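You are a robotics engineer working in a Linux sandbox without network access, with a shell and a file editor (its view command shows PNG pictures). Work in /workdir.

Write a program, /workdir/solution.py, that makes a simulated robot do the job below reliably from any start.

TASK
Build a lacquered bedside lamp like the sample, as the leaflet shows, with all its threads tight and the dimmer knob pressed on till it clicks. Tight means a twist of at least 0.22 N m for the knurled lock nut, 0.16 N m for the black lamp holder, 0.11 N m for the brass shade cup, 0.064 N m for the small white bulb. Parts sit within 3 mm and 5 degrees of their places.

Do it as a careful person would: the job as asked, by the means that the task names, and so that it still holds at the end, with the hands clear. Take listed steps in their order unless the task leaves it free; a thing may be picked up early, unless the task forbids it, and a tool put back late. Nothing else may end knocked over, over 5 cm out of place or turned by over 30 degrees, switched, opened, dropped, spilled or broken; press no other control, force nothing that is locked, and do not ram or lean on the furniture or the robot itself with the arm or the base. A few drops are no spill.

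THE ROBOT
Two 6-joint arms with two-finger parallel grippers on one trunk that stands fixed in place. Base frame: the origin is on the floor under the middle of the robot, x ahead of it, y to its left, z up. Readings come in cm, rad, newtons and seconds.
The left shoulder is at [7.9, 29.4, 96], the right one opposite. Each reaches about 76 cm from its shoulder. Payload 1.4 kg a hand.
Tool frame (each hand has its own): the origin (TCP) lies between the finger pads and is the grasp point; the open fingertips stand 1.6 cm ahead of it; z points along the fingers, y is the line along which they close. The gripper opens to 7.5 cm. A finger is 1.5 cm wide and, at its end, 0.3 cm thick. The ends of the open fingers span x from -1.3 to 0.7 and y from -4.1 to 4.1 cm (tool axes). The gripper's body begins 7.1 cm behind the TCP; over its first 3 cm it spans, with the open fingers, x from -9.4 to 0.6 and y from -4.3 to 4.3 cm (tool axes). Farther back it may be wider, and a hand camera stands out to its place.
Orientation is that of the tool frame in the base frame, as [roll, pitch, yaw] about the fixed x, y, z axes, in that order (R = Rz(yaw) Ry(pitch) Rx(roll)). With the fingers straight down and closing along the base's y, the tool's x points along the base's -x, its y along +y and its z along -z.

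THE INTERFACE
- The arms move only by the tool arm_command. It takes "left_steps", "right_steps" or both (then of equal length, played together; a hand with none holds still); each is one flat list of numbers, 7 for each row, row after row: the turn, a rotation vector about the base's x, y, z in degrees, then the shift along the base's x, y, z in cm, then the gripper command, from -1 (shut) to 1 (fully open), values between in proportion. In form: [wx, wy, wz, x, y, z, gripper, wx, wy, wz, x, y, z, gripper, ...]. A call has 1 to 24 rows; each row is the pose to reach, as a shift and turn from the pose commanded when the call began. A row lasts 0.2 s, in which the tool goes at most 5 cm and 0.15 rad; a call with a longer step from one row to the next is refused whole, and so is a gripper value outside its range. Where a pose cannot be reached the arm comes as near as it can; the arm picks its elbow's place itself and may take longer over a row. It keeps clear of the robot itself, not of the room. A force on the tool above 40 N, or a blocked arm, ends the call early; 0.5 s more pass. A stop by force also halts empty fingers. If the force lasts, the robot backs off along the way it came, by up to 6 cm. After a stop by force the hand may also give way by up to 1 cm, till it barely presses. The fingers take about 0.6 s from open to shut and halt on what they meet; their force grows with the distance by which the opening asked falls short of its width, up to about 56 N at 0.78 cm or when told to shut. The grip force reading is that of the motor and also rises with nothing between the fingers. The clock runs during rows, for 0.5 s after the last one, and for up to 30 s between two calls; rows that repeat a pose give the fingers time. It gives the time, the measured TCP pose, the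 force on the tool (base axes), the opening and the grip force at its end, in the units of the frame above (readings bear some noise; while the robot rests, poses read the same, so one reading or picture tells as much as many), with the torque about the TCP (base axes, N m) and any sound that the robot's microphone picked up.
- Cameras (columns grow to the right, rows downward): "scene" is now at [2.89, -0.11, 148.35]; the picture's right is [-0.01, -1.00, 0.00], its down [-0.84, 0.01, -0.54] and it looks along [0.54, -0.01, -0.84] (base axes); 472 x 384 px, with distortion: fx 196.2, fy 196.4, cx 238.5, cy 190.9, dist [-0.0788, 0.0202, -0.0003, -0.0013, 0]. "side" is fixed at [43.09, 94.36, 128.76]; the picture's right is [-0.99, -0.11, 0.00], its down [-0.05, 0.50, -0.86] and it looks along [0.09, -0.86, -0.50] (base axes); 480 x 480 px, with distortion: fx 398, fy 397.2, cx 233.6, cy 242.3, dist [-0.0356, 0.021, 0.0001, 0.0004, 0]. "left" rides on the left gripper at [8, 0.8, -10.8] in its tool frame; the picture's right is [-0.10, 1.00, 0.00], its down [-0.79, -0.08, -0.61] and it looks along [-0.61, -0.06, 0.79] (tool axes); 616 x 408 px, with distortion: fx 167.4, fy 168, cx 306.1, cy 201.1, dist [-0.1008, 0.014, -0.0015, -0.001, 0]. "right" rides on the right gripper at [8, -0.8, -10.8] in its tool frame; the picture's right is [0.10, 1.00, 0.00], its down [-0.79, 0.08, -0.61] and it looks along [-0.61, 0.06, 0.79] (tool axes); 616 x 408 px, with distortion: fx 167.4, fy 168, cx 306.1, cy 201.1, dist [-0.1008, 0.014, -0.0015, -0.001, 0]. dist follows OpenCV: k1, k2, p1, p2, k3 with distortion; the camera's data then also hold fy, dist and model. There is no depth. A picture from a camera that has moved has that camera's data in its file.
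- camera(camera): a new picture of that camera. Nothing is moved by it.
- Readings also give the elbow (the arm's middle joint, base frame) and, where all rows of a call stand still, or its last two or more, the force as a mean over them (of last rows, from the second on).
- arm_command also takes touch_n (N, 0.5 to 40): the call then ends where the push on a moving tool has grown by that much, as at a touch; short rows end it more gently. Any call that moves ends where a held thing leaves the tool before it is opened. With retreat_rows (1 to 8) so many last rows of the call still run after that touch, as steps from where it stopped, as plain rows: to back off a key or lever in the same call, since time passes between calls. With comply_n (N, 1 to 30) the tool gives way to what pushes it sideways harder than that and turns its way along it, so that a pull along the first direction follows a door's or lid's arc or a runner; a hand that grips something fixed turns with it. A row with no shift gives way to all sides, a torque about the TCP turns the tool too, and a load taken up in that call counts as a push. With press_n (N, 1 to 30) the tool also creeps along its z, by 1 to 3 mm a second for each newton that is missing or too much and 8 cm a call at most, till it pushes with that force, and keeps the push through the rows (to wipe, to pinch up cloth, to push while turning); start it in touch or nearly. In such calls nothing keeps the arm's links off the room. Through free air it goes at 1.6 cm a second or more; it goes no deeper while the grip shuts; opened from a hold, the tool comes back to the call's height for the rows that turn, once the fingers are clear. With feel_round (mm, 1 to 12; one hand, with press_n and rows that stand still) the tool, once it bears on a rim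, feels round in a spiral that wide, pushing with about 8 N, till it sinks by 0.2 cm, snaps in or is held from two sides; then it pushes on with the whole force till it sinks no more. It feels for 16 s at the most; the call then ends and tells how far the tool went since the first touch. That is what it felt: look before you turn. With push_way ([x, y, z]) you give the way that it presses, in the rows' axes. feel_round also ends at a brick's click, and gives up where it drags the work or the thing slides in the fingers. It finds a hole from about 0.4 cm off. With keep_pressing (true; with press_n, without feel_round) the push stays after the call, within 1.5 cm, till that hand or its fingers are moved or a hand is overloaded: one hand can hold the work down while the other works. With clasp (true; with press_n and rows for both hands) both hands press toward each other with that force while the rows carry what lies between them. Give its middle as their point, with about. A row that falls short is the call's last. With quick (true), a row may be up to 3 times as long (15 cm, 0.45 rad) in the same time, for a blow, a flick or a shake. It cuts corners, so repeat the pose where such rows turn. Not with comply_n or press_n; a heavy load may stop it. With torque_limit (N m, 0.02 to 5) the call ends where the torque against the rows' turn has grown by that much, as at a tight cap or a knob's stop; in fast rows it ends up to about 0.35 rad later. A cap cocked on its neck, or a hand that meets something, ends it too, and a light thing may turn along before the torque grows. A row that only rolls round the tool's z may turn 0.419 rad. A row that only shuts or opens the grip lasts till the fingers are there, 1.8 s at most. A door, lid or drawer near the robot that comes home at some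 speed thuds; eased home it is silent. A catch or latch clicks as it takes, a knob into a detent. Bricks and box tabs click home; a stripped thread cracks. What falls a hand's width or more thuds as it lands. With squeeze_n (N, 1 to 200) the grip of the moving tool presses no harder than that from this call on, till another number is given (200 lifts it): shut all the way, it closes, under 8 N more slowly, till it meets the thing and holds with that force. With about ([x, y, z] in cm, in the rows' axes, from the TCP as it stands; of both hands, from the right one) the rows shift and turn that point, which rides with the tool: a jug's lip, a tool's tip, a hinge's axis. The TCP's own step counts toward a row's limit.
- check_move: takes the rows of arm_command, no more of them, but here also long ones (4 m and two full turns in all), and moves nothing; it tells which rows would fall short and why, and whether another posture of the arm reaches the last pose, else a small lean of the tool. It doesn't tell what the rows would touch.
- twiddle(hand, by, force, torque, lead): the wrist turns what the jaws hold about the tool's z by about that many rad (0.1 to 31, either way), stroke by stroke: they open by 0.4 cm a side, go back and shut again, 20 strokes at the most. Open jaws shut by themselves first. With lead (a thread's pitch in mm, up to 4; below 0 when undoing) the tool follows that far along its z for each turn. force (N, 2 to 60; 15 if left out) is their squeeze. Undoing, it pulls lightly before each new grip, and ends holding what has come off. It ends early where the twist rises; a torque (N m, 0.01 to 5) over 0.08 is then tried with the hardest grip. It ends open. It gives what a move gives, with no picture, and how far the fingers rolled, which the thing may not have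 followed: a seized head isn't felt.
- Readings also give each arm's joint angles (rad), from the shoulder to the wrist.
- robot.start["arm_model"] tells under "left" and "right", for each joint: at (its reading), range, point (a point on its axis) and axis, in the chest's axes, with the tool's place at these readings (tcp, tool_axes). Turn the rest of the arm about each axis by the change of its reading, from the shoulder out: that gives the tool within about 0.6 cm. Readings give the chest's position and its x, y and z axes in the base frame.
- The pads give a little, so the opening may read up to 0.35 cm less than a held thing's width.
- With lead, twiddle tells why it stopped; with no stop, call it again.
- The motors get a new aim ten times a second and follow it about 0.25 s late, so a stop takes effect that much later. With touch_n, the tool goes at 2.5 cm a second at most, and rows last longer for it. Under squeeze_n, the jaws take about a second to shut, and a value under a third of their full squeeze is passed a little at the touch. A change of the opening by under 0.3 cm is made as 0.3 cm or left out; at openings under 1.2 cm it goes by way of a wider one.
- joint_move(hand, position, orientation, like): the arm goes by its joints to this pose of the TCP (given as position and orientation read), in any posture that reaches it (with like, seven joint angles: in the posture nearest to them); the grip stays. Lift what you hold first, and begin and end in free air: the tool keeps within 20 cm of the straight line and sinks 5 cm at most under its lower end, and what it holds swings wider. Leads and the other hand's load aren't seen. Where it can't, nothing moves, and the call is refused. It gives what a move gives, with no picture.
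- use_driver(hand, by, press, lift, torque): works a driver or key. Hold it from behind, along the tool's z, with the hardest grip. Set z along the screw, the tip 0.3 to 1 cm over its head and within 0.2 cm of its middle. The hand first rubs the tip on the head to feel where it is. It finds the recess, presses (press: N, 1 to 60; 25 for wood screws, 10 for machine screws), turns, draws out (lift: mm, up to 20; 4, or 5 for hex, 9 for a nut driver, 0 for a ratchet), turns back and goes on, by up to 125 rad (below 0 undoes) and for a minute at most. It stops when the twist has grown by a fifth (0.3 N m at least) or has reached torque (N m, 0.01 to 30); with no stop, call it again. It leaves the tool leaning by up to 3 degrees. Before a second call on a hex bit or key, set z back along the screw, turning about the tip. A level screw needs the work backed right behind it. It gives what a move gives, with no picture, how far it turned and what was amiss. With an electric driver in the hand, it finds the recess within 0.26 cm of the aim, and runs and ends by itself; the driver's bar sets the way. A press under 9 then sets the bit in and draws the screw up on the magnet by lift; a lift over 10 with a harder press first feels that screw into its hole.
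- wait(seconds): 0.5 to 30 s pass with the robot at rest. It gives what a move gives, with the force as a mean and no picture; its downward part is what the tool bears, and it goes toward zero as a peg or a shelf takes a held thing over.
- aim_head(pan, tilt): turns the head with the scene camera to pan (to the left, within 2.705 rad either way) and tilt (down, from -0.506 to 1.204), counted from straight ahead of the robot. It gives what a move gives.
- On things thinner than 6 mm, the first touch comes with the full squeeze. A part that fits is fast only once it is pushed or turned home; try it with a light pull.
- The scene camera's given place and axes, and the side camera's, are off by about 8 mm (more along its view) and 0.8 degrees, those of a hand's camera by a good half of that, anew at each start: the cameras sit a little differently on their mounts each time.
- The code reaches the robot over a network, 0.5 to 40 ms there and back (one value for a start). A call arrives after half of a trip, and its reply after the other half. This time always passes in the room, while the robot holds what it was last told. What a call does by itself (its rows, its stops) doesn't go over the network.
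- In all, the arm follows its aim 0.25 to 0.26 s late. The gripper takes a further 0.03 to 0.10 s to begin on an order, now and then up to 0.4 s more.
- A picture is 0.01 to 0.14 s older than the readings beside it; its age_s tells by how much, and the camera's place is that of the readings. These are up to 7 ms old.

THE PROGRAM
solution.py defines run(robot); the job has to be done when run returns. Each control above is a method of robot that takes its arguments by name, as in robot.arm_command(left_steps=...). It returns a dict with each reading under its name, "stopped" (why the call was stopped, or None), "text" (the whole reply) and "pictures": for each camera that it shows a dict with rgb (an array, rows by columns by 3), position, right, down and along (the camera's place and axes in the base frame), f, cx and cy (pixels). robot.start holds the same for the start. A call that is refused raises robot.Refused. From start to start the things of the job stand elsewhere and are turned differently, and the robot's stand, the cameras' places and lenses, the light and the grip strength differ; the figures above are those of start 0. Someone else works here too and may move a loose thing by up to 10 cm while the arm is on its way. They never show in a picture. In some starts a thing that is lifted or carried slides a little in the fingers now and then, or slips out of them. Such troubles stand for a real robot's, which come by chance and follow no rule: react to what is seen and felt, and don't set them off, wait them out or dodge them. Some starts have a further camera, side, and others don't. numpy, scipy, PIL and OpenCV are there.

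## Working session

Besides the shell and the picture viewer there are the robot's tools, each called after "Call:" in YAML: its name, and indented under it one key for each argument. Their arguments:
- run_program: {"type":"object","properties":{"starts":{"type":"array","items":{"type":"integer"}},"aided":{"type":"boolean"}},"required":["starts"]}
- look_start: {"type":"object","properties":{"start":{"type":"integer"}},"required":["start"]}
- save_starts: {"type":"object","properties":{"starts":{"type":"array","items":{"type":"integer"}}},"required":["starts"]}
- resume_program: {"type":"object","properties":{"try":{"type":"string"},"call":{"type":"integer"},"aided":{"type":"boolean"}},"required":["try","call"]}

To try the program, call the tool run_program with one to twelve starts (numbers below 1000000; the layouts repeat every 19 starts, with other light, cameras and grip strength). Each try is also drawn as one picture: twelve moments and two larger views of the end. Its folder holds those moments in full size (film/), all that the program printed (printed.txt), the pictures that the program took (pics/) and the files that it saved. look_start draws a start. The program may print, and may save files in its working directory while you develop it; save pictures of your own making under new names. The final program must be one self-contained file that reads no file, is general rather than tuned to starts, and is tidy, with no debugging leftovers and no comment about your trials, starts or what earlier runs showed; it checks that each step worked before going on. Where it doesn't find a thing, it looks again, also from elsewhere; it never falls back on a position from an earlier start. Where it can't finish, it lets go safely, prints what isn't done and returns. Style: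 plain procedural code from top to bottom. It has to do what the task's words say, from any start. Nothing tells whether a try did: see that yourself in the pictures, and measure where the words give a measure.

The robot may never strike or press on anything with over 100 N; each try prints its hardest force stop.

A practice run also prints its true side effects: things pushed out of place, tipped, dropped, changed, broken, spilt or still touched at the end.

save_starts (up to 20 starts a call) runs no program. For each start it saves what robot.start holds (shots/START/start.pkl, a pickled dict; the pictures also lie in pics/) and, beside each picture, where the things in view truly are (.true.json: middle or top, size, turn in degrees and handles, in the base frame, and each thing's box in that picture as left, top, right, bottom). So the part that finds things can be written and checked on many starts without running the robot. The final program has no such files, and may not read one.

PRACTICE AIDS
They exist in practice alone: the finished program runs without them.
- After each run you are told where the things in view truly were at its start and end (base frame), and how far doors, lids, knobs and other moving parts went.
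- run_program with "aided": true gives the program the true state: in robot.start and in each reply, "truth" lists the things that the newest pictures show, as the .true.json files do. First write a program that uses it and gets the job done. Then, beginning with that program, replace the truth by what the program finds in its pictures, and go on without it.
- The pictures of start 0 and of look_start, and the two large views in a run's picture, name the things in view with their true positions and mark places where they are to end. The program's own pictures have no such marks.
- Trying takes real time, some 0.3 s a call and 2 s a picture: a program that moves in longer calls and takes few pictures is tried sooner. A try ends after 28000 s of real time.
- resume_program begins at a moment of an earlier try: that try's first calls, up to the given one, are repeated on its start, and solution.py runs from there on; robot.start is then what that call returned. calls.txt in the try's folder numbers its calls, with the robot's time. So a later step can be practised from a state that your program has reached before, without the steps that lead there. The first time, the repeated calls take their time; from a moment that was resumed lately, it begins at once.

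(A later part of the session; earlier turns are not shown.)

```bash
cd /workdir; cat src/10_motion.py src/40_moves.py
```

```text
import contextlib

import cv2
import numpy as np
from scipy.optimize import linear_sum_assignment
from scipy.spatial.transform import Rotation

# ---------------------------------------------------------------- geometry

UP = np.array([0.0, 0.0, 1.0])


def turn(vector):
    return cv2.Rodrigues(np.asarray(vector, float))[0]


def turn_of(matrix):
    return Rotation.from_matrix(matrix).as_rotvec()


def frame(position=(0, 0, 0), rotation=np.eye(3)):
    result = np.eye(4)
    result[:3, :3], result[:3, 3] = rotation, position
    return result


def turn_about(point, vector):
    rotation = turn(vector)
    return frame(point - rotation @ point, rotation)


def apply(pose, points):
    return np.asarray(points) @ pose[:3, :3].T + pose[:3, 3]


def raised(pose, height):
    return frame(height * UP) @ pose


def level_way(heading):
    return np.array([np.cos(np.radians(heading)), np.sin(np.radians(heading)), 0])


def heading_of(way):
    return np.degrees(np.arctan2(way[1], way[0]))


def wrapped(angle):
    return (angle + 180) % 360 - 180


def hand_pose(position, tilt, heading):
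    """Tool frame with level jaws whose fingers lean from straight down toward the heading."""
    rotation = Rotation.from_euler("ZY", [heading, -tilt], degrees=True).as_matrix()
    return frame(position, rotation @ np.diag([-1.0, 1.0, -1.0]))


# ---------------------------------------------------------------- arm model

HANDS = ("left", "right")
JOINTS = [0, 1, 3, 4, 5, 6]
FRICTION = np.array([0.006, 0.017, 0.016, 0.020, 0.012, 0.012])
GEAR_PLAY = 0.002
ARM = {}
STATE = {}
BELIEF = {}


def chain(hand, q, stand=np.eye(4)):
    """Tool frame, joint axes and points on them for the joint angles q."""
    arm = ARM[hand]
    pose = stand @ arm["chest"]
    axes, points = np.zeros((6, 3)), np.zeros((6, 3))
    for k in range(6):
        axes[k], points[k] = pose[:3, :3] @ arm["axis"][k], apply(pose, arm["point"][k])
        pose = pose @ turn_about(arm["point"][k], arm["axis"][k] * (q[k] - arm["at"][k]))
    return pose @ arm["tool"], axes, points


def solve(hand, goal, q, stand=np.eye(4), offset=0.0, margin=0.0):
    """Joint angles near q that put the tool at the goal frame, or None."""
    low, high = ARM[hand]["range"].T
    for _ in range(25):
        tool, axes, points = chain(hand, q + offset, stand)
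        error = np.r_[goal[:3, 3] - tool[:3, 3], 20 * turn_of(goal[:3, :3] @ tool[:3, :3].T)]
        if np.linalg.norm(error) < 0.002:
            return q
        jacobian = np.c_[np.cross(axes, tool[:3, 3] - points), 20 * axes].T
        step = np.linalg.solve(jacobian.T @ jacobian + 0.2 * np.eye(6), jacobian.T @ error)
        q = np.clip(q + step / max(1, np.abs(step).max() / 0.5), low + margin, high - margin)
    return None


def read(reply):
    """Takes over the readings of a reply."""
    STATE["reply"] = reply
    STATE["heard"] += str(reply.get("heard") or "")
    for hand, arm in ARM.items():
        rotation = Rotation.from_euler("xyz", reply[hand + "_orientation"]).as_matrix()
        coarse = np.array(reply[hand + "_joint angles"])[JOINTS]
        fine = solve(hand, frame(reply[hand + "_position"], rotation), coarse)
        motor = coarse if fine is None else fine
        arm["way"] = np.clip(arm["way"] + (motor - arm["motor"]) / GEAR_PLAY, -1, 1)
        arm["motor"], arm["width"] = motor, reply[hand + "_width"]


def set_up_arms(robot):
    STATE.update(robot=robot, heard="", busy="left", retries=0, chance=np.random.default_rng(0))
    start = robot.start
    for hand in HANDS:
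        model = start["arm_model"][hand]
        at, axis = np.array(model["at"])[JOINTS], np.array(model["axis"])[JOINTS]
        ARM[hand] = dict(
            at=at, axis=axis / np.linalg.norm(axis, axis=1, keepdims=True),
            point=np.array(model["point"])[JOINTS], range=np.array(model["range"])[JOINTS],
            chest=frame(start["chest position"], np.array(start["chest axes"]).T),
            tool=frame(model["tcp"], Rotation.from_matrix(np.array(model["tool_axes"]).T).as_matrix()),
            motor=at, command=at, way=np.zeros(6), grip=1.0, friction=np.array([FRICTION, FRICTION]))
    read(start)


# ---------------------------------------------------------------- moving the arms

class Trouble(Exception):
    """A step has not gone as it should."""


def send(hand, commands, **options):
    """Plays a list of motor commands."""
    arm = ARM[hand]
    rows, last = [], arm["command"]
    for q in commands:
        before, after = chain(hand, last)[0], chain(hand, q)[0]
        count = int(max(np.linalg.norm(after[:3, 3] - before[:3, 3]) / 4.6,
                        np.linalg.norm(turn_of(after[:3, :3] @ before[:3, :3].T)) / 0.14)) + 1
        rows += list(np.linspace(last, q, count + 1)[1:])
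        last = q
    for batch in np.array_split(rows, (len(rows) + 23) // 24):
        origin, steps = chain(hand, arm["command"])[0], []
        for q in batch:
            pose = chain(hand, q)[0]
            steps += [*np.degrees(turn_of(pose[:3, :3] @ origin[:3, :3].T)), *(pose[:3, 3] - origin[:3, 3]), arm["grip"]]
        try:
            reply = STATE["robot"].arm_command(**{hand + "_steps": [float(number) for number in steps]}, **options)
        except STATE["robot"].Refused as refusal:
            raise Trouble(f"a move was refused: {refusal}") from refusal
        read(reply)
        arm["command"] = batch[-1]
        if reply["stopped"] or "out of reach" in reply["text"]:
            for each in HANDS if reply["stopped"] else [hand]:
                hold_still(each)
            raise Trouble(reply["stopped"] or f"the {hand} arm fell short of its place")


def hold_still(hand):
    """After a call that ended early: sees to it that the commanded pose is the one that the arm is in."""
    arm, reply = ARM[hand], STATE["reply"]
    arm["command"], arm["adrift"] = arm["motor"], True
    with contextlib.suppress(STATE["robot"].Refused):
        read(STATE["robot"].joint_move(hand=hand, position=list(reply[hand + "_position"]),
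                                       orientation=list(reply[hand + "_orientation"]), like=list(reply[hand + "_joint angles"])))
        arm["adrift"] = False


def lead(hand, step):
    """By how much the commands have to lead the joints for them to move that way against their friction."""
    forward, backward = ARM[hand]["friction"]
    return np.where(step > 0, forward, -backward)


def follow(hand, path, rest=1, **options):
    """Sets the jaws as they are wanted, then takes the arm along a list of motor angles."""
    arm = ARM[hand]
    last, commands = arm["motor"], [arm["command"]]
    for q in path:
        moving = np.abs(q - last) > 0.0008
        commands.append(np.where(moving, q + lead(hand, q - last), commands[-1]))
        last = np.where(moving, q, last)
    send(hand, commands + commands[-1:] * rest, **options)


def eased(count):
    return (1 - np.cos(np.arange(1, count + 1) * np.pi / count)) / 2


def row_count(before, after, pace):
    distance, angle = np.linalg.norm(after[:3, 3] - before[:3, 3]), np.linalg.norm(turn_of(after[:3, :3] @ before[:3, :3].T))
    return int(max(distance / 2.8, angle / 0.08) / pace) + 3


def sweep(hand, a, b):
    """A smooth path from one posture to another."""
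    count = max(row_count(chain(hand, a)[0], chain(hand, b)[0], 1.0), int(np.abs(b - a).max() / 0.08) + 3)
    return a + eased(count)[:, None] * (b - a)


def trace(hand, poses, **options):
    """Takes the tool through a list of frames."""
    path = [ARM[hand]["motor"]]
    for pose in poses:
        path.append(reach(hand, pose, path[-1], 0.025))
        if path[-1] is None:
            raise Trouble(f"the {hand} arm cannot reach along its way")
    follow(hand, path[1:], **options)


def glide(hand, goal, pace=0.5):
    """Takes the tool to a frame along a straight line."""
    start = tool_now(hand)
    shift, twist = goal[:3, 3] - start[:3, 3], turn_of(goal[:3, :3] @ start[:3, :3].T)
    trace(hand, [frame(start[:3, 3] + share * shift, turn(share * twist) @ start[:3, :3])
                 for share in eased(row_count(start, goal, pace))])


def back_off(hand):
    glide(hand, tool_now(hand) @ frame([0, 0, -6]))


def relax(hand):
    """Commands the posture that the arm is in, so that friction holds it and it does not creep."""
    send(hand, [ARM[hand]["motor"]])


def settle(hand, point, goal, across, upright, tries=14):
    """Brings a point that rides with the tool near enough to the goal, with as few joints as will do.

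    Joints jump when they break loose, so for a small step a joint backs off and comes again. Friction holds the others."""
    arm, scale = ARM[hand], 1 / np.array([across, across, upright])
    for _ in range(tries):
        place = apply(tool_now(hand), point)
        error = (goal - place) * scale
        log("    settle", goal - place, (arm["command"] - arm["motor"]) * 1000, level=2)  #D
        if max(np.hypot(*error[:2]), abs(error[2])) < 1:
            return True
        _, axes, points = chain(hand, arm["motor"])
        levers = np.cross(axes, place - points) * scale
        for joints in ([3], [4], [3, 4], [1], [1, 3], [1, 4], [1, 3, 4]):
            step = np.zeros(6)
            step[joints] = np.linalg.lstsq(levers[joints].T, error, rcond=None)[0]
            if np.linalg.norm(error - step @ levers) < 0.7:
                break
        moving, small = step != 0, (step != 0) & (np.abs(step) < 0.5 * FRICTION)
        way, target = np.where(small, 1, np.sign(step)), arm["motor"] + step
        command = target + moving * lead(hand, way)
        back = np.where(small, target + 1.9 * lead(hand, -way), arm["motor"])
        send(hand, [back, back] * int(small.any()) + [(back + 3 * command) / 4, command, command])
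        lag = np.clip(way * (command - arm["motor"]), 0.5 * FRICTION, 1.8 * FRICTION)
        for k in joints:
            arm["friction"][int(way[k] < 0), k] += 0.3 * (lag[k] - arm["friction"][int(way[k] < 0), k])
    return False


def sink(hand, depth):
    """Lowers the tool by the shoulder alone, which bears only lightly on whatever is in the way."""
    arm = ARM[hand]
    tool, axes, points = chain(hand, arm["motor"])
    step = -depth / np.cross(axes[1], tool[:3, 3] - points[1])[2] * np.eye(6)[1]
    command = arm["motor"] + lead(hand, step) * np.eye(6)[1]
    send(hand, [command + share * step for share in (0, 0.4, 0.8, 1, 1)])


def wiggle(hand):
    """Circles the wrist's commands, so that a thing that bears lightly on a rim slides about on it."""
    arm = ARM[hand]
    middle = arm["command"] + [0, 0, 0, 0.012, 0, 0]
    circle = [middle + min(1, 0.4 + angle / 8) * np.array([0, 0, 0, 0.04 * np.sin(angle), 0.03 * np.cos(angle), 0])
              for angle in np.arange(0, 13, np.pi / 3)]
    send(hand, circle + [arm["command"]])


def grip_for(width):
    return float(np.clip(width / 3.75 - 1, -1, 1))


def set_jaws(hand, width, **options):
    """Opens or shuts the fingers to a width."""
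    arm = ARM[hand]
    if np.abs(arm["command"] - arm["motor"]).max() > 0.005:
        relax(hand)
    arm["grip"] = grip_for(width)
    send(hand, [arm["command"]] * 2, **options)


# ---------------------------------------------------------------- keeping clear

def spread(corners, count):
    """Points along all lines between the corners."""
    a, b = np.triu_indices(len(corners), 1)
    return np.vstack([corners, *np.linspace(corners[a], corners[b], count + 2)[1:-1]])


def hand_points(hand, width):
    """Points all over a hand and what it holds, in the tool frame."""
    pieces = [spread(piece, 4) for piece in fingers(width)] + [spread(piece, 2) for piece in BODY]
    for thing in placed_things():
        if thing["on"] == hand:
            pieces += [apply(pose_of(thing), cloud[::4]) for cloud in clouds(thing["kind"])]
    return np.vstack(pieces)


def arm_cylinders(hand, q):
    """Upright cylinders that hold an arm in this posture."""
    tool, _, joints = chain(hand, q + value(hand + " offset"), stand_of(hand))
    places = np.vstack([apply(tool, [[0, 0, 0], [-2, 0, -4], [-4.5, 0, -8], [8.9, 0, -12]]), joints[4:], np.linspace(joints[1], joints[3], 8),
                        np.linspace(joints[2], joints[3], 5)])
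    radii = np.r_[4, 5, 5.5, 2.5, np.full(len(places) - 4, 5.0)]
    return np.c_[places[:, :2], radii, places[:, 2] + radii, places[:, 2] - radii]


def other(hand):
    return HANDS[hand == "left"]


def gap_to(hand, q, points, cylinders, floor):
    """How far an arm in this posture keeps from the cylinders and a floor."""
    tool, _, joints = chain(hand, q + value(hand + " offset"), stand_of(hand))
    spine = np.vstack([np.linspace(joints[k], joints[k + 1], count) for k, count in ((2, 8), (3, 3), (4, 3))])
    places = np.vstack([apply(tool, points), spine])
    thickness = np.repeat([0, 4.5, 5.8], [len(points), 8, 6])
    beside = np.hypot(places[:, :1] - cylinders[:, 0], places[:, 1:2] - cylinders[:, 1]) - cylinders[:, 2]
    beyond = np.maximum(places[:, 2:] - cylinders[:, 3], cylinders[:, 4] - places[:, 2:])
    gaps = np.minimum(np.maximum(beside, beyond).min(1, initial=99), places[:, 2] - floor)
    return (gaps - thickness).min()


def body_gap(hand, tool, points):
    """How far a hand in this frame keeps from its shoulder and the robot's trunk."""
    places = apply(tool, points)
    offsets = places - apply(ARM[hand]["chest"], ARM[hand]["point"][0])
    from_shoulder = np.maximum(np.hypot(*offsets.T[:2]) - 15, offsets[:, 2] - 5)
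    return min(from_shoulder.min(), (places[:, ::2] - [17.5, 88]).max(1).min())


def clearance(hand, q, points, cylinders, floor=TABLE):
    return min(gap_to(hand, q, points, cylinders, floor), body_gap(hand, chain(hand, q)[0], points))


def find_way(hand, goal, room):
    """Postures from the present one to the goal with a clear way between them, or None."""
    arm, cylinders = ARM[hand], np.vstack([obstacles(), arm_cylinders(other(hand), ARM[other(hand)]["motor"])])
    start, points = arm["motor"], hand_points(hand, max(arm["width"], 3.75 * (arm["grip"] + 1)))
    ends = [(chain(hand, q)[0][:3, 3], clearance(hand, q, points, cylinders) - 0.3) for q in (start, goal)]

    def is_open(a, b):
        for q in np.linspace(a, b, int(np.abs(b - a).max() / 0.035) + 3)[1:-1]:
            place = chain(hand, q)[0][:3, 3]
            if clearance(hand, q, points, cylinders) < min(room, *(gap + 0.2 * np.linalg.norm(place - end) for end, gap in ends)):
                return False
        return True

    if is_open(start, goal):
        return [start, goal]
    chance, (low, high) = STATE["chance"], arm["range"].T
    scatter = chance.uniform(0.1, 0.7, (600, 1)) * chance.normal(size=(600, 6)) * [0.5, 1, 1, 0.7, 0.3, 0.1]
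    vias = np.clip(start + chance.uniform(size=(600, 1)) * (goal - start) + scatter, low + [0.1, 0.1, 0.5, 0.1, 0.5, 0.1], high - 0.1)
    for via in sorted(vias, key=lambda q: np.linalg.norm(q - start) + np.linalg.norm(q - goal)):
        x, _, z = chain(hand, via)[0][:3, 3]
        if x > 20 and z < 125 and clearance(hand, via, points, cylinders) > room and is_open(via, goal) and is_open(start, via):
            log("    via", chain(hand, via)[0][:3, 3], level=2)  #D
            return [start, via, goal]
    return None


def arms_gap(hand, goal):
    return gap_to(hand, goal, hand_points(hand, 7.5), arm_cylinders(other(hand), ARM[other(hand)]["motor"]), 0)


def travel(hand, goal, room=3.0):
    """Takes an arm to a posture along a clear way; for the working arm the other one makes room."""
    if goal is None:
        raise Trouble(f"the {hand} arm cannot reach its place")
    way = find_way(hand, goal, room) if arms_gap(hand, goal) > 1 else None
    if way is None and hand == STATE["busy"]:
        park(other(hand))
    if way is None and arms_gap(hand, goal) > 1:
        way = find_way(hand, goal, room) or find_way(hand, goal, 1.0)
    if way is None:
        raise Trouble(f"the {hand} arm finds no clear way")
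    follow(hand, [q for a, b in zip(way, way[1:]) for q in sweep(hand, a, b)])
    if ARM[hand].get("adrift"):
        hold_still(hand)


def shoulder_bearing(hand, point):
    """The heading from an arm's shoulder to a point, in degrees."""
    return heading_of(point - apply(ARM[hand]["chest"], ARM[hand]["point"][0]))


def hand_heading(hand):
    return wrapped(heading_of(tool_now(hand)[:3, 1]) - 90)


def side_of(hand):
    return 1 if hand == "left" else -1


def within_reach(hand, goal):
    return np.linalg.norm(apply(goal, [-4, 0, -13]) - apply(ARM[hand]["chest"], ARM[hand]["point"][1])) < 63


def posture_for(hand, goal):
    """Motor angles for a tool frame with the elbow up, or None."""
    return reach(hand, goal, np.array([-np.radians(shoulder_bearing(hand, goal[:3, 3])), 0.9, 1.3, 0.5, 1.57, 0]))


def side_pose(hand, x, y, z, tilt, heading):
    """A tool frame as given for the left hand, mirrored for the right one."""
    return hand_pose([x, y * side_of(hand), z], tilt, heading * side_of(hand))


def parking_posture(hand):
    return posture_for(hand, side_pose(hand, 22, 42, 99, 10, -15))


def is_parked(hand):
    return np.abs(parking_posture(hand) - ARM[hand]["motor"]).max() < 0.15


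def park(hand):
    if not is_parked(hand):
        travel(hand, parking_posture(hand))
```

```bash
cd /workdir; cat dev/m9.py dev/m5.py dev/t_nut3.py dev/build.py; cat dev/dbg.py
```

```text
def nutstate():
    STATE['robot'].camera(camera='scene')
    g=lambda w:[(t['centre'][2],t['yaw']) for t in true(w)]
    return dict(nut=g('nut'),neck=g('neck'),cone=g('cone'),heard=STATE['heard'][-60:])
def slow_turn(hand, thing, begin, total, step, squeeze=50, stop=9):
    swing_back(hand, thing, begin)
    take_hold(hand, thing, squeeze)
    start, angle, readings = tool_now(hand), 0, []
    while abs(angle) < abs(total):
        turn_by(hand, start, [angle + step / 2, angle + step]); angle += step
        readings.append(twist_on_lamp(hand))
        if len(readings) > 1 and min(readings[-2:]) > stop: break
    thing['turned'] += angle
    log('  SLOW', begin, angle, np.array(readings), nutstate(), level=0)
    return readings
def hold_base(hand):
    for angle in (75, 60, 90, 45, 105):
        heading = -angle * side_of(hand)
        tip = on_lamp(2.4) - 5.6 * level_way(heading)
        tool = hand_pose(tip, 47, heading) @ frame([-0.7, 0, -1.6])
        q = posture_for(hand, raised(tool, 2.5))
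        if q is not None and clearance(hand, posture_for(hand, tool), hand_points(hand, 1), obstacles([first('base')['name']]), 0) > 0.3: break
    set_jaws(hand, 1.5)
    travel(hand, posture_for(hand, raised(tool, 2.5) @ frame([0, 0, -3])))
    look([hand])
    glide(hand, raised(tool, 1.0)); sink(hand, 1.0); sink(hand, 0.6)
    start = ARM[hand]['motor']
    tool, axes, points = chain(hand, start)
    per = np.cross(axes, apply(tool, [0.5, 0, 1.3]) - points) @ (0.12 * level_way(heading) - UP) / 100 / STIFFNESS
    send(hand, [start + f * per for f in (3, 6, 9, 12, 15, 15, 15)])
    log('  HOLD', hand, angle, STATE['reply'][hand + '_force'], apply(tool_now(hand), [0.7, 0, 1.6]) - on_lamp(2.4), level=0)
def run(robot):
    global follow_lamp
    robot = wrap(robot); DEV['save'] = False; DEV['level'] = 0; DEV['probe'] = True
    set_up_arms(robot)
    try:
        find_everything()
        for thing in THINGS[:11]:
            build_in(thing); checkpoint(thing['name'])
        nut, hand = first('nut'), STATE['busy']
        nut['turned'] -= 360
        long = nut['turned'] > 2196
        log('CLASS', 'long' if long else 'short', nut['turned'], nutstate(), level=0)
        glide(hand, turning_pose(hand, nut, hand_heading(hand) - shoulder_bearing(hand, on_lamp(0))))
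        if int(robot.start['left_position'][0] * 100) % 2 or not long:
            for again in range(2):
                for _ in range(2): slow_turn(hand, nut, -36, -72, -6)
                tighten(hand, nut)
                log('AGAIN', nut['turned'], nutstate(), level=0)
        set_jaws(hand, 5)
        hold_base(other(hand))
        follow_lamp = lambda hand: None
        for _ in range(4):
            if max(slow_turn(hand, nut, 36, 72, 4, 56, 0.85)) > 0.85 or 'crack' in STATE['heard']: break
        for _ in range(3): slow_turn(hand, nut, -36, -72, -4, 56)
    except Trouble as t: print(t)
    finally:
        log('end', STATE['reply']['t'], 'real', round(time.time() - DEV['t0']), level=0); dump()
full_run = run
def run(robot):
    robot = wrap(robot); DEV['save'] = True; DEV['level'] = 0; DEV['probe'] = bool(robot.start.get('truth'))
    try: full_run(robot)
    finally:
        log('end', STATE['reply']['t'], 'real', round(time.time() - DEV['t0']), level=0); dump()
import pickle,sys,glob,re,numpy as np
np.set_printoptions(precision=2,suppress=True,linewidth=250)
for d in sys.argv[1:]:
    txt=open(d+'/full.txt').read()
    a=txt.find('pick nut'); b=txt.find('\n',txt.find('tight nut'))
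    rows=[]
    for l in txt[a:b].split('\n'):
        m=re.search(r'\[\(\[([\d.]+), ([-\d.]+), ([\d.]+)\], ([-\d.]+), (\d+)\)\]',l)
        if m: rows.append((l.split()[1],float(m.group(3)),float(m.group(4)),int(m.group(5)),l))
    k=[i for i,r in enumerate(rows) if r[0]=='rest'][-1]
    pre=[(r[0],r[1],int(r[2]),r[3]) for r in rows[:k+1]][-4:]
    rows=rows[k:]
    th=np.r_[0,np.cumsum([(p[2]-q[2]+30)%360-30 for p,q in zip(rows,rows[1:])])]
    z=np.array([r[1] for r in rows]); z0=z+th*0.15/360
    tw=[float(re.search(r'\] [\d.]+ ([-\d.]+) \[',r[4]).group(1)) for r in rows if r[0]=='stroke']
    print(d[5:],'end',th[-1],'z0 in',round((z0-0.05)[1:].max(),3),round((z0+0.05)[1:].min(),3),'tilts',sorted({r[3] for r in rows}),pre,np.array(tw[-5:]))
"""python3 dev/build.py [main.py] : dev build with that main; without: the final build"""
import sys, glob, re
src=''.join(open(f).read() for f in sorted(glob.glob('/workdir/src/*.py')))
if len(sys.argv)>1:
    src+=open('/workdir/dev/dbg.py').read()+'\n'+open(sys.argv[1]).read()
else:
    src=''.join(l for l in src.splitlines(True) if not l.rstrip().endswith('#D'))
compile(src,'solution.py','exec')
open('/workdir/solution.py','w').write(src)


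import pickle, time, glob, os
np.set_printoptions(precision=2, suppress=True, linewidth=220)
LOG = []
DEV = dict(calls=0, level=1, shots=0, t0=time.time(), full=open('full.txt', 'w'))
def log(*a, level=1):
    a = [tuple(round(float(y), 2) if isinstance(y, (float, np.floating)) else y for y in x) if isinstance(x, tuple) else round(float(x), 2) if isinstance(x, (float, np.floating)) else x for x in a]
    print(DEV['calls'], *a, file=DEV['full'], flush=True)
    if level <= DEV['level']: print(*a)
def wrap(robot):
    class W:
        start = robot.start
        Refused = robot.Refused
        def __getattr__(self, name):
            def f(**kw):
                r = getattr(robot, name)(**kw)
                DEV['calls'] += 1
                if r.get('truth'): DEV['truth'] = r['truth']
                LOG.append((DEV['calls'], name, kw, {k: v for k, v in r.items() if k not in ('pictures', 'text')}, {h: ARM[h]['command'] for h in ARM}))
                extra = [l for l in r['text'].split('\n') if l and not l.startswith(('left_', 'right_', 'chest', 'head', 't:', 'taken', 'stops so far', 'left joints', 'right joints'))]
                if extra: log('   >>', DEV['calls'], name, extra)
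                return r
            return f
    return W()
def overlay(p, scale=2):
    im = cv2.resize((p['colours']*190).clip(0,255).astype(np.uint8), None, fx=scale, fy=scale, interpolation=cv2.INTER_CUBIC)
    ls = [l for t in placed_things() for l in outlines(p, t['kind'], room_pose(t, p['tools'])[0])]
    if p['camera'] in HANDS: ls += [outline(p, apply(p['tools'][p['camera']][0], f)) for f in fingers(p[p['camera']]['width'])]
    for l in ls:
        if l:
            for u in l[1]: cv2.circle(im, tuple(((u+.5)*scale-.5).round().astype(int).tolist()), int(scale>2), (0,255,255), -1)
    return im[::-1, ::-1] if p['camera'] in HANDS else im
def keep_pictures(shown, pictures=None):
    pictures = pictures or shown; DEV["last"] = shown[-1]
    for p in shown:
        cv2.imwrite(f"o{DEV['calls']:04d}{p['camera'][0]}.jpg", overlay(p)[:, :, ::-1], [cv2.IMWRITE_JPEG_QUALITY, 90])
    if DEV.get('save'):
        pickle.dump(([{k: v for k, v in p.items() if k not in ('colours', 'known', 'gaps')} for p in pictures], ARM, BELIEF, THINGS, {k: v for k, v in STATE.items() if k not in ('robot', 'sites', 'first pictures', 'fits')}), open(f"p{DEV['calls']:04d}.pkl", 'wb'))
def checkpoint(tag):
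    log('== checkpoint', tag, 'call', DEV['calls'], 't', STATE['reply']['t'], 'real', round(time.time() - DEV['t0']))
    pickle.dump((ARM, BELIEF, THINGS, {k: v for k, v in STATE.items() if k not in ('robot', 'sites', 'first pictures', 'fits')}), open(f"ck{DEV['calls']}.pkl", 'wb'))
def restore(robot, run, call):
    a, b, t, s = pickle.load(open(f'/workdir/runs/{run}/ck{call}.pkl', 'rb'))
    ARM.update(a); BELIEF.update(b); THINGS[:] = t; STATE.update(s); STATE['robot'] = robot; DEV['calls'] = call
def dump():
    pickle.dump(LOG, open('log.pkl', 'wb'))
def true(word):
    T = DEV.get('truth') or []
    T = T['things'] if isinstance(T, dict) else T
    return [{k: v for k, v in t.items() if k not in ('name', 'box', 'size')} for t in T if word in t['name']]
HALF={'nut':0.43,'holder':1.7,'cup':0.7,'bulb':2.8,'shade':3.9,'crown':1.05,'knob':0.55}
def probe(thing):
    if not DEV.get('probe') or thing['kind'] not in RIMS: return ''
    STATE['robot'].camera(camera='scene')
    return [(t['centre'], t['yaw'], t['tilt']) for t in true('amber' if thing['kind']=='shade' else thing['kind'].split()[-1])]
```

```bash
cd /workdir; cat src/50_pick.py
```

```text
# ---------------------------------------------------------------- looking

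# Places of the left hand from which the table is looked over: x, y, z, tilt and heading.
VIEWS = [(36, 40, 97, 5, 5), (46, 36, 97, 20, -15), (46, 20, 98, 40, 15), (42, 9, 97, 20, -10), (33, 14, 97, 0, -45),
         (46, 28, 99, 45, -40), (22, 42, 99, 10, -15)]
# By how much a thing may have moved unseen: on the table, between the fingers, and as it was let go on the lamp.
SHIFT, SLIDE, TOPPLE = [1.0, 1.0, 0, 0, 0, 0], [0.4, 0, 0.4, 0, 0.15, 0], [0.3, 0.3, 0.3, 0.1, 0.1, 0]


def whim(size):
    """Nothing at the first try; later something by chance, so that a step is not tried twice in just the same way."""
    return np.multiply(size, STATE["chance"].uniform(-1, 1, np.shape(size))) * (STATE["retries"] > 0)


def photograph(camera):
    return develop(STATE["robot"].camera(camera=camera)["pictures"][camera], camera)


def look(cameras, suspects=(), spans=(4, 2.5, 1.5)):
    """Takes pictures and fits the belief to them. The suspects are things that may have moved, each with by how much."""
    forget_wobbles()
    pictures = [photograph(camera) for camera in cameras]
    before = dict(BELIEF)
    adjust(pictures, spans)
    for thing, sigma in suspects:
        pose = follow_up(pictures, thing, sigma)
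        if pose is not None:
            BELIEF.update(before)
            put(thing, pose, 0.3 * np.array(sigma), thing["on"])
            before = dict(BELIEF)
            adjust(pictures, spans)
    keep_pictures(pictures)  #D
    return pictures


def is_clear(hand, goal, room):
    return goal is not None and clearance(hand, goal, hand_points(hand, 7.5), obstacles()) > room


def survey():
    """Looks over the whole table with all cameras."""
    for hand in HANDS:
        park(hand)
    forget_wobbles()
    pictures = [photograph("scene")]
    for hand in HANDS:
        STATE["busy"], ARM[hand]["grip"] = hand, 1.0
        for view in VIEWS:
            goal = posture_for(hand, side_pose(hand, *(view + whim([3, 3, 0, 5, 10]))))
            if is_clear(hand, goal, 2.5):
                travel(hand, goal)
                pictures.append(photograph(hand))
        park(hand)
    (second_sight if STATE["calibrated"] else first_sight)(pictures)
    keep_pictures(pictures[:1], pictures)  #D


def watch(hand, point):
    """Brings a hand to where its camera sees both a point on the lamp and the lamp's base, as near as there is room for it."""
    point = np.r_[point[:2], np.clip(point[2], TABLE + 8, TABLE + 25)]
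    for back, swing in ((10, 15), (12, 15), (14, 25), (14, 0), (18, 35), (18, 0), (24, 45)):
        heading = shoulder_bearing(hand, point) - swing * side_of(hand)
        goal = posture_for(hand, hand_pose(point - back * level_way(heading) + 1.5 * UP, 40, heading))
        if is_clear(hand, goal, 1.0) and arms_gap(hand, goal) > 1.5:
            log("    watch", back, swing, arms_gap(hand, goal), level=2)  #D
            if np.abs(goal - ARM[hand]["motor"]).max() > 0.08:
                ARM[hand]["grip"] = 1.0
                travel(hand, goal)
                relax(hand)
            return


# ---------------------------------------------------------------- choosing a grip

# For each kind: the width between the fingers, and the height over its foot of its waist, where the fingers take it.
GRIPS = {"cone": (5.6, 0.35), "disc": (4.7, 0.42), "red bead": (4.0, 0.9), "green bead": (4.0, 0.9), "blue bead": (4.0, 0.9),
         "spacer": (2.5, 0.4), "vase": (5.3, 1.2), "neck": (3.6, 0.4), "nut": (2.9, 0.43), "holder": (3.0, 0.8),
         "cup": (5.6, 0.8), "bulb": (2.65, 3.3), "shade": (4.9, 3.9), "crown": (5.5, 1.0), "knob": (1.9, 0.95)}
# The least and the best tilt of the tool for putting a thing on.
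LEANS = {**dict.fromkeys(GRIPS, (20, 42)), "cone": (20, 50), "bulb": (47, 75), "shade": (24, 52), "crown": (24, 48), "knob": (45, 50)}


def waist_of(thing):
    return apply(room_pose(thing)[0], GRIPS[thing["kind"]][1] * UP)


def grip_pose(thing, tilt, heading):
    """The tool frame in which the fingertips reach a little past a thing's waist, but the hand keeps above what it rests on.

    Only the farthest things are taken with the camera close to the table; there the fingertips just reach the waist."""
    waist, lowest = waist_of(thing), points_of(thing, room_pose(thing)[0])[:, 2].min()
    floor = TABLE if lowest < TABLE + 0.4 else lowest + 0.15 * (thing["on"] == "table")
    corner, middle = (0.7 if tilt > 0 else -0.5), 0.1 + 0.6 * np.tanh(tilt / 20)
    height = max(waist[2] - 0.6, floor + 0.13) + (corner - middle) * np.sin(np.radians(tilt))
    ahead = np.interp(tilt, [-30, 0, 45, 65], [-0.1, 0, 0.1, 0.45]) * level_way(heading)
    tool = hand_pose([*(waist + ahead)[:2], height], tilt, heading) @ frame([-middle, 0, -1.6])
    return frame(max(0, 0.22 - body_height(tool)) * UP - 0.3 * is_flat(tool) * level_way(heading)) @ tool


def is_flat(tool):
    """Whether a hand leans so far that its camera is close to the table."""
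    return apply(tool, BODY[2])[:, 2].min() < TABLE + 0.8


def body_height(tool):
    return apply(tool, np.vstack(BODY))[:, 2].min() - TABLE


def drawn_up(tool, height):
    """A frame that is higher, and a little drawn back to spare the arm's reach."""
    return frame(height * (UP - 0.25 * tool[:3, 2] * [1, 1, 0])) @ tool


def hover_pose(thing, tool):
    return drawn_up(tool, points_of(thing, room_pose(thing)[0])[:, 2].max() - waist_of(thing)[2] + 3)


def held_frame(thing, tool):
    """A thing's frame in the tool's, once the jaws have shut on it and brought it square between them."""
    held, waist = np.linalg.inv(tool) @ room_pose(thing)[0], GRIPS[thing["kind"]][1] * UP
    middle, axis = apply(held, waist) * [1, 0, 1], held[:3, 2] * [1, 0, 1]
    axis /= np.linalg.norm(axis)
    held = frame(middle, np.c_[np.cross([0, 1, 0], axis), [0, 1, 0], axis]) @ frame(-waist)
    return upside_down(thing["kind"], held) if thing["kind"] in EITHER_WAY_UP and axis.sum() > 0 else held


def lean_of(held):
    """The tilt of the tool at which a thing, held in that frame of the tool's, is upright."""
    return np.degrees(np.arctan2(-held[0, 2], -held[2, 2]))


def upright_pose(held, foot, heading):
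    """The tool frame that holds a thing upright with its foot there."""
    rotation = hand_pose([0, 0, 0], lean_of(held), heading)[:3, :3]
    rotation = turn(np.cross(rotation @ held[:3, 2], UP)) @ rotation
    return frame(foot - rotation @ held[:3, 3], rotation)


def lamp_top():
    """The height of all that is built so far."""
    return max([ROD_TOP] + [pose_of(thing)[2, 3] + height_of(thing["kind"]) for thing in THINGS if thing["on"] == "base"])


def approach_pose(hand, thing, held):
    """The tool frame in which a held thing is upright a little over where it goes on."""
    if thing["kind"] == "knob":
        inward = heading_of(on_lamp(0) - pin_top())
        return upright_pose(held, pin_top() + 1.5 * UP, np.clip(shoulder_bearing(hand, pin_top()), inward - 30, inward + 30))
    return upright_pose(held, on_lamp(lamp_top() + 2), shoulder_bearing(hand, on_lamp(0)))


def pin_top():
    return apply(room_pose(first("pin"))[0], height_of("pin") * UP)


def grip_options(thing):
    """The ways in which a hand may take a thing: a first cost, the lean that it gives, and hand, tilt, heading and opening.

    Ways cost more that are like those already tried in vain."""
    kind, waist, axis, options = thing["kind"], waist_of(thing), room_pose(thing)[0][:3, 2], []
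    tried = [grip for place, *grip in thing["tried"] if np.linalg.norm(place - waist) < 2]
    for hand in HANDS:
        bearing = shoulder_bearing(hand, waist)
        bias = 0.3 * (hand != STATE["busy"]) + max(0, -bearing * side_of(hand) - 50) / 10 + whim(0.5)
        swings = np.arange(-96, 97, 12) if abs(axis[2]) > 0.9 else np.arange(-180, 180, 12)
        for heading in [*(bearing + swings), heading_of(axis), heading_of(-axis)]:
            skew, pitch = abs(axis @ level_way(heading + 90)), np.degrees(np.arctan2(axis @ level_way(heading), axis[2]))
            cost = bias + abs(wrapped(heading - bearing)) / 40 + 4 * skew + 8 * skew ** 2 + whim(0.4)
            width = GRIPS[kind][0] + 4 * skew ** 2
            for tilt in [*range(-42, 42, 4), *range(42, 56, 2), *range(56, 61)] if skew < 0.2 or kind == "bulb" else ():
                lean = (tilt + pitch + 45) % 180 - 45 if kind in EITHER_WAY_UP else wrapped(tilt + pitch)
                again = sum(1.5 / (1 + ((tilt - old_tilt) / 12) ** 2 + (wrapped(heading - old_heading) / 25) ** 2)
                            for old_hand, old_tilt, old_heading in tried if old_hand == hand)
                options += [(cost + again + extra, lean, (hand, tilt, heading, min(width + slack, 7.5)))
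                            for extra, slack in ((0, 1.8), (0.8, 1.0))]
    return options


def strain(q):
    """What it costs that an arm is nearly stretched out in this posture; endless if there is none."""
    return np.inf if q is None else 5 * max(0, 0.8 - q[2])


def grip_cost(thing, cylinders, hand, tilt, heading, opening):
    """What it costs that an arm is stretched or close to other things in this grip; endless where it cannot be."""
    tool = grip_pose(thing, tilt, heading)
    deep_enough = apply(tool, FINGER)[:, 2].min() < waist_of(thing)[2] - 0.1
    low = posture_for(hand, tool) if deep_enough and within_reach(hand, tool) else None
    if low is None:
        return np.inf
    points, hover = hand_points(hand, opening), hover_pose(thing, tool)
    gap = min(body_height(tool), clearance(hand, low, points, cylinders, 0), body_gap(hand, hover, points) + 0.5)
    if gap < -0.1 - 0.05 * STATE["retries"]:
        return np.inf
    return 4 * max(0, 1.2 - gap) + 30 * max(0, 0.3 - gap) + strain(reach(hand, hover, low))


def cheapest(options, further_cost, limit):
    """The option that costs least, though under the limit, once its further cost is added; or None."""
    best = None
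    for cost, option in sorted(options, key=lambda each: each[0]):
        if cost >= limit:
            break
        cost += further_cost(*option)
        if cost < limit:
            limit, best = cost, option
    STATE["cost"] = limit  #D
    return best


def plan_grip(thing):
    """The grip with which a thing can best be put on straight away, or None."""
    (least, best), cylinders = LEANS[thing["kind"]], obstacles([thing["name"]])

    def further_cost(hand, tilt, heading, opening):
        cost = grip_cost(thing, cylinders, hand, tilt, heading, opening)
        if cost < np.inf:
            tool = approach_pose(hand, thing, held_frame(thing, grip_pose(thing, tilt, heading)))
            turned = turn_about(on_lamp(0), -np.radians(FLAT) * UP) @ tool if thing["kind"] in THREADS else tool
            cost += max(strain(posture_for(hand, tool)), strain(posture_for(hand, turned)))
            cost += abs(wrapped(heading_of(tool[:3, 1]) - 90 - shoulder_bearing(hand, tool[:3, 3]))) / 15
        return cost

    return cheapest([(cost + abs(lean - best) / 10, grip) for cost, lean, grip in grip_options(thing) if least < lean < 96],
                    further_cost, 5)


def free_spots(thing, hand):
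    """Places on the table with room around them and handy for that hand, the best first."""
    cylinders, shoulder = obstacles([thing["name"]]), apply(ARM[hand]["chest"], ARM[hand]["point"][0])
    spots = np.array([[x, y, TABLE] for x in range(36, 55, 3) for y in range(-42, 43, 3)])
    gaps = np.array([room_around(spot, cylinders) for spot in spots])
    costs = np.abs(np.linalg.norm((spots - shoulder)[:, :2], axis=1) - 39) / 4 - np.minimum(gaps, 9) + whim(np.ones(len(spots)))
    return [spots[k] for k in np.argsort(costs) if gaps[k] > radius_of(thing["kind"]) + 2][:8]


def setting_pose(thing, held, spot, tilt, heading):
    """The tool frame in which a held thing is over a spot and it or the hand all but touches the table."""
    tool = hand_pose(spot, tilt, heading)
    lowest = min(points_of(thing, tool @ held)[:, 2].min(), apply(tool, FINGER)[:, 2].min())
    shift = (spot - apply(tool @ held, GRIPS[thing["kind"]][1] * UP)) * [1, 1, 0]
    return frame(shift + max(TABLE + 0.1 - lowest, 0.7 - body_height(tool)) * UP) @ tool


def resting_tilt(thing, lean):
    """The tilt of the tool at which a thing held with this lean would rest on the table: upright, or on its side for the bulb."""
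    return lean - 90 * np.sign(lean) * (thing["kind"] == "bulb")


def plan_setting(thing, hand, held):
    """The tool frame in which a hand can best set a held thing down, so that it is handy next time; or None."""
    lean, cylinders, options = lean_of(held), obstacles([thing["name"]]), []
    level, points, spots = resting_tilt(thing, lean), hand_points(hand, GRIPS[thing["kind"]][0] + 1.4), free_spots(thing, hand)
    for tilt in {np.clip(level, -64, 80), *range(-64, 81, 8)}:
        drop = points_of(thing, setting_pose(thing, held, TABLE * UP, tilt, 0) @ held)[:, 2].min() - TABLE
        for rank, spot in enumerate(spots):
            for swing in range(-120, 121, 30):
                awkward = abs(wrapped(swing + 180 * (lean < 0))) / 30 if thing["kind"] == "bulb" else abs(swing) / 60
                options.append((abs(level - tilt) / 8 + drop + awkward + rank / 8, (spot, tilt, shoulder_bearing(hand, spot) + swing)))

    def further_cost(*setting):
        tool = setting_pose(thing, held, *setting)
        low = posture_for(hand, tool) if within_reach(hand, tool) else None
        return strain(reach(hand, drawn_up(tool, 4), low)) if low is not None and clearance(hand, low, points, cylinders, 0) > 1 else np.inf

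    setting = cheapest(options, further_cost, 20)
    log("  setting", thing["name"], hand, "lean", lean, setting, STATE["cost"])  #D
    return setting and setting_pose(thing, held, *setting)


def plan_shift(thing, leave_out=()):
    """The grip with which a thing can best be taken and set down elsewhere, or None."""
    cylinders, options = obstacles([thing["name"], *leave_out]), []
    for cost, lean, grip in grip_options(thing):
        level = resting_tilt(thing, lean)
        handy = abs(level) / 20 + 2 * (lean < 0) if thing["kind"] == "bulb" else abs(level - np.clip(level, -40, 52)) / 4
        options.append((cost + handy + abs(grip[1] - 20) / 100, grip))
    return cheapest(options, lambda *grip: grip_cost(thing, cylinders, *grip), 40)


# ---------------------------------------------------------------- picking up and setting down

def come_down(hand, goal):
    """Brings the tool from just above into a frame, along the shoulder's arc.

    A flat hand gets the last bit of reach from the elbow: the wrist would put its camera on the table."""
    arm = ARM[hand]
    tool, axes, points = chain(hand, arm["motor"])
    arc = np.cross(axes[1], tool[:3, 3] - points[1])
    above = frame(0.7 * arc / arc[2]) @ goal
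    for _ in range(4 * is_flat(goal)):
        target = reach(hand, above, arm["motor"])
        if target is not None:
            send(hand, [arm["command"] + 0.7 * (target - arm["motor"])] * 3)
        log("    down", (above - tool_now(hand))[:3, 3], target is not None and (target - arm["motor"]) * 1000, arm["motor"][2], level=2)  #D
    settle(hand, np.zeros(3), above[:3, 3], 0.2, 0.3)
    settle(hand, np.zeros(3), goal[:3, 3], 0.17, 0.15)


def check_bulb(hand, bulb):
    """Finds the lying bulb afresh from close by, unless the view is too flat for it to stand out from the table."""
    pose, near = pose_of(bulb), waist_of(bulb)
    lose(bulb)
    picture, = look([hand], spans=(7, 4, 2.5, 1.5))
    sight = picture["pose"][:3, 3] - near
    if sight[2] > 0.62 * np.linalg.norm(sight):
        pose, picture["known"] = find_bulb([picture], near), known_outlines(picture)
        if pose is None:
            raise Trouble("the bulb is not where it was")
        pose = fit_outline([picture], "bulb", pose, np.diag([1, 1, 0, 0, 0, 0.3]), (5, 4, 3, 2, 1.5))[1]
    log("  bulb", STATE["bulb score"], near, (apply(pose, 3.6 * UP), heading_of(pose[:3, 2])), sight)  #D
    put(bulb, pose, [0] * 6)


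def check_place(hand, thing):
    """Looks at a thing from close by, to see that it is still there and just where."""
    loosen(thing["name"], [0.1, 0.1, 0, 0, 0, 0])
    picture, = look([hand], [(thing, SHIFT)], (7, 4, 2.5, 1.5))
    pose = room_pose(thing)[0]
    fit = fit_outline([picture], thing["kind"], pose, np.zeros((6, 6)), (1.5,))[0]
    hidden = covered(outlines(picture, thing["kind"], pose)[0][1], [line for _, line in picture["known"]], 2.0).mean()
    log("  hover", picture["match"].get(thing["name"]), fit, hidden, value(thing["name"])[:2], shows_colour([picture], thing["kind"], pose))  #D
    if hidden < 0.6 and fit < 0.15:
        lose(thing)
        raise Trouble(f"the {thing['kind']} is not where it was")


def grips(hand, thing):
    """Whether the shut fingers have the thing between them. The lying bulb may also be taken by its ends."""
    spare = 3.5 if thing["kind"] == "bulb" and thing["on"] != "base" else 0.5
    return -0.4 < ARM[hand]["width"] - GRIPS[thing["kind"]][0] < spare


def take_hold(hand, thing, squeeze):
    set_jaws(hand, 0, squeeze_n=squeeze)
    if not grips(hand, thing):
        log("  width", ARM[hand]["width"], level=0)  #D
        lose(thing)
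        raise Trouble(f"the fingers did not shut on the {thing['kind']}")


def lift(hand, thing):
    """Lifts the held thing straight up, off the table or clear of the lamp."""
    pose, tool = room_pose(thing)[0], tool_now(hand)
    glide(hand, raised(tool, max(on_lamp(lamp_top() + 1.5)[2] - pose[2, 3], 0.5)) if off_axis(pose) < 2 else drawn_up(tool, 4))


def pick(thing, hand, tilt, heading, opening):
    """Takes a thing and lifts it. Tells whether it did; not if the thing is found to lie otherwise than thought."""
    pose = room_pose(thing)[0]
    STATE["busy"], ARM[hand]["grip"] = hand, grip_for(opening)
    log("  pick", thing["name"], hand, tilt, heading - shoulder_bearing(hand, pose[:3, 3]), opening, STATE["cost"], pose[:3, 3], pose[:3, 2])  #D
    thing["tried"].append((waist_of(thing), hand, tilt, heading))
    travel(hand, posture_for(hand, hover_pose(thing, grip_pose(thing, tilt, heading))))
    (check_bulb if (thing["kind"], thing["on"]) == ("bulb", "table") else check_place)(hand, thing)
    change = np.linalg.inv(pose) @ room_pose(thing)[0]
    turned, shifted = np.linalg.norm(change[:2, 2]), np.linalg.norm(waist_of(thing) - thing["tried"][-1][0])
    if abs(pose[2, 2]) < 0.5:
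        heading += wrapped(heading_of(room_pose(thing)[0][:3, 2]) - heading_of(pose[:3, 2]))
    if change[2, 2] < 0.93 or shifted > 2:
        return False
    if (turned > 0.1 or shifted > 0.5) and grip_cost(thing, obstacles([thing["name"]]), hand, tilt, heading, opening) == np.inf:
        return False
    glide(hand, drawn_up(grip_pose(thing, tilt, heading), 0.7))
    look([hand], [(thing, SHIFT)] * (thing["kind"] != "bulb"))
    log("  low", DEV["last"]["match"].get(thing["name"]), value(thing["name"])[:2])  #D
    come_down(hand, grip_pose(thing, tilt, heading))
    take_hold(hand, thing, 25 if thing["kind"] in ("bulb", "shade") else 40)
    sigma = [0.1, 0.05, 0.1, 0.005, 0.01, 0.005] if abs(pose[2, 2]) > 0.99 else [0.2, 0.15, 0.2, 0.04, 0.03, 0.04]
    put(thing, held_frame(thing, tool_now(hand)), sigma, hand)
    log("  gripped", ARM[hand]["width"], STATE["reply"][hand + "_gripper_force"], pose_of(thing)[:3, 3], pose_of(thing)[:3, 2])  #D
    lift(hand, thing)
    look([hand])
    log("  lifted", DEV["last"]["match"].get(thing["name"]), ARM[hand]["width"], value(thing["name"]))  #D
    return True


def set_down(hand, thing):
    """Sets a held thing down on a free spot of the table. One that is let go aslant has to be looked for again."""
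    tool = plan_setting(thing, hand, pose_of(thing))
    if tool is None:
        raise Trouble(f"there is no place to set the {thing['kind']} down")
    travel(hand, posture_for(hand, drawn_up(tool, 4)))
    glide(hand, raised(tool, 0.7))
    come_down(hand, tool)
    pose, waist = room_pose(thing)[0], waist_of(thing)
    set_jaws(hand, ARM[hand]["width"] + 1.4)
    if thing["kind"] == "bulb":
        put(thing, lying_bulb(waist, np.radians(heading_of(-pose[:3, 2]))), [0] * 6)
    elif pose[2, 2] > 0.95 and pose[2, 3] < TABLE + 1.5:
        put(thing, frame([*pose[:2, 3], TABLE]), [0.2, 0.2, 0, 0, 0, 0])
    else:
        lose(thing)
    glide(hand, drawn_up(tool_now(hand), 4))


def in_the_way(thing):
    """The neighbour that keeps the hands from a thing, and the grip with which it can be shifted."""
    loose = [each for each in placed_things() if each["level"] and each["on"] == "table" and each is not thing]
    for neighbour in sorted(loose, key=lambda each: np.linalg.norm(waist_of(each) - waist_of(thing)))[:4]:
        grip = plan_shift(thing, [neighbour["name"]]) and plan_shift(neighbour)
        if grip:
            return neighbour, grip
    raise Trouble(f"no hand can take the {thing['kind']}")


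def fetch(thing):
    """Gets a thing into a hand that can put it on, by way of a handier place on the table if need be. Gives that hand."""
    for _ in range(7):
        if thing["anchor"] is None:
            raise Trouble(f"the {thing['kind']} is not to be seen")
        direct = plan_grip(thing)
        grip = direct or plan_shift(thing)
        taken, grip = (thing, grip) if grip else in_the_way(thing)
        if pick(taken, *grip):
            askew = taken["kind"] == "bulb" and ARM[grip[0]]["width"] > GRIPS["bulb"][0] + 0.15
            if direct and not askew:
                return grip[0]
            set_down(grip[0], taken)
            if taken["anchor"] is None:
                survey()
    raise Trouble(f"no hand gets a good hold of the {thing['kind']}")
```

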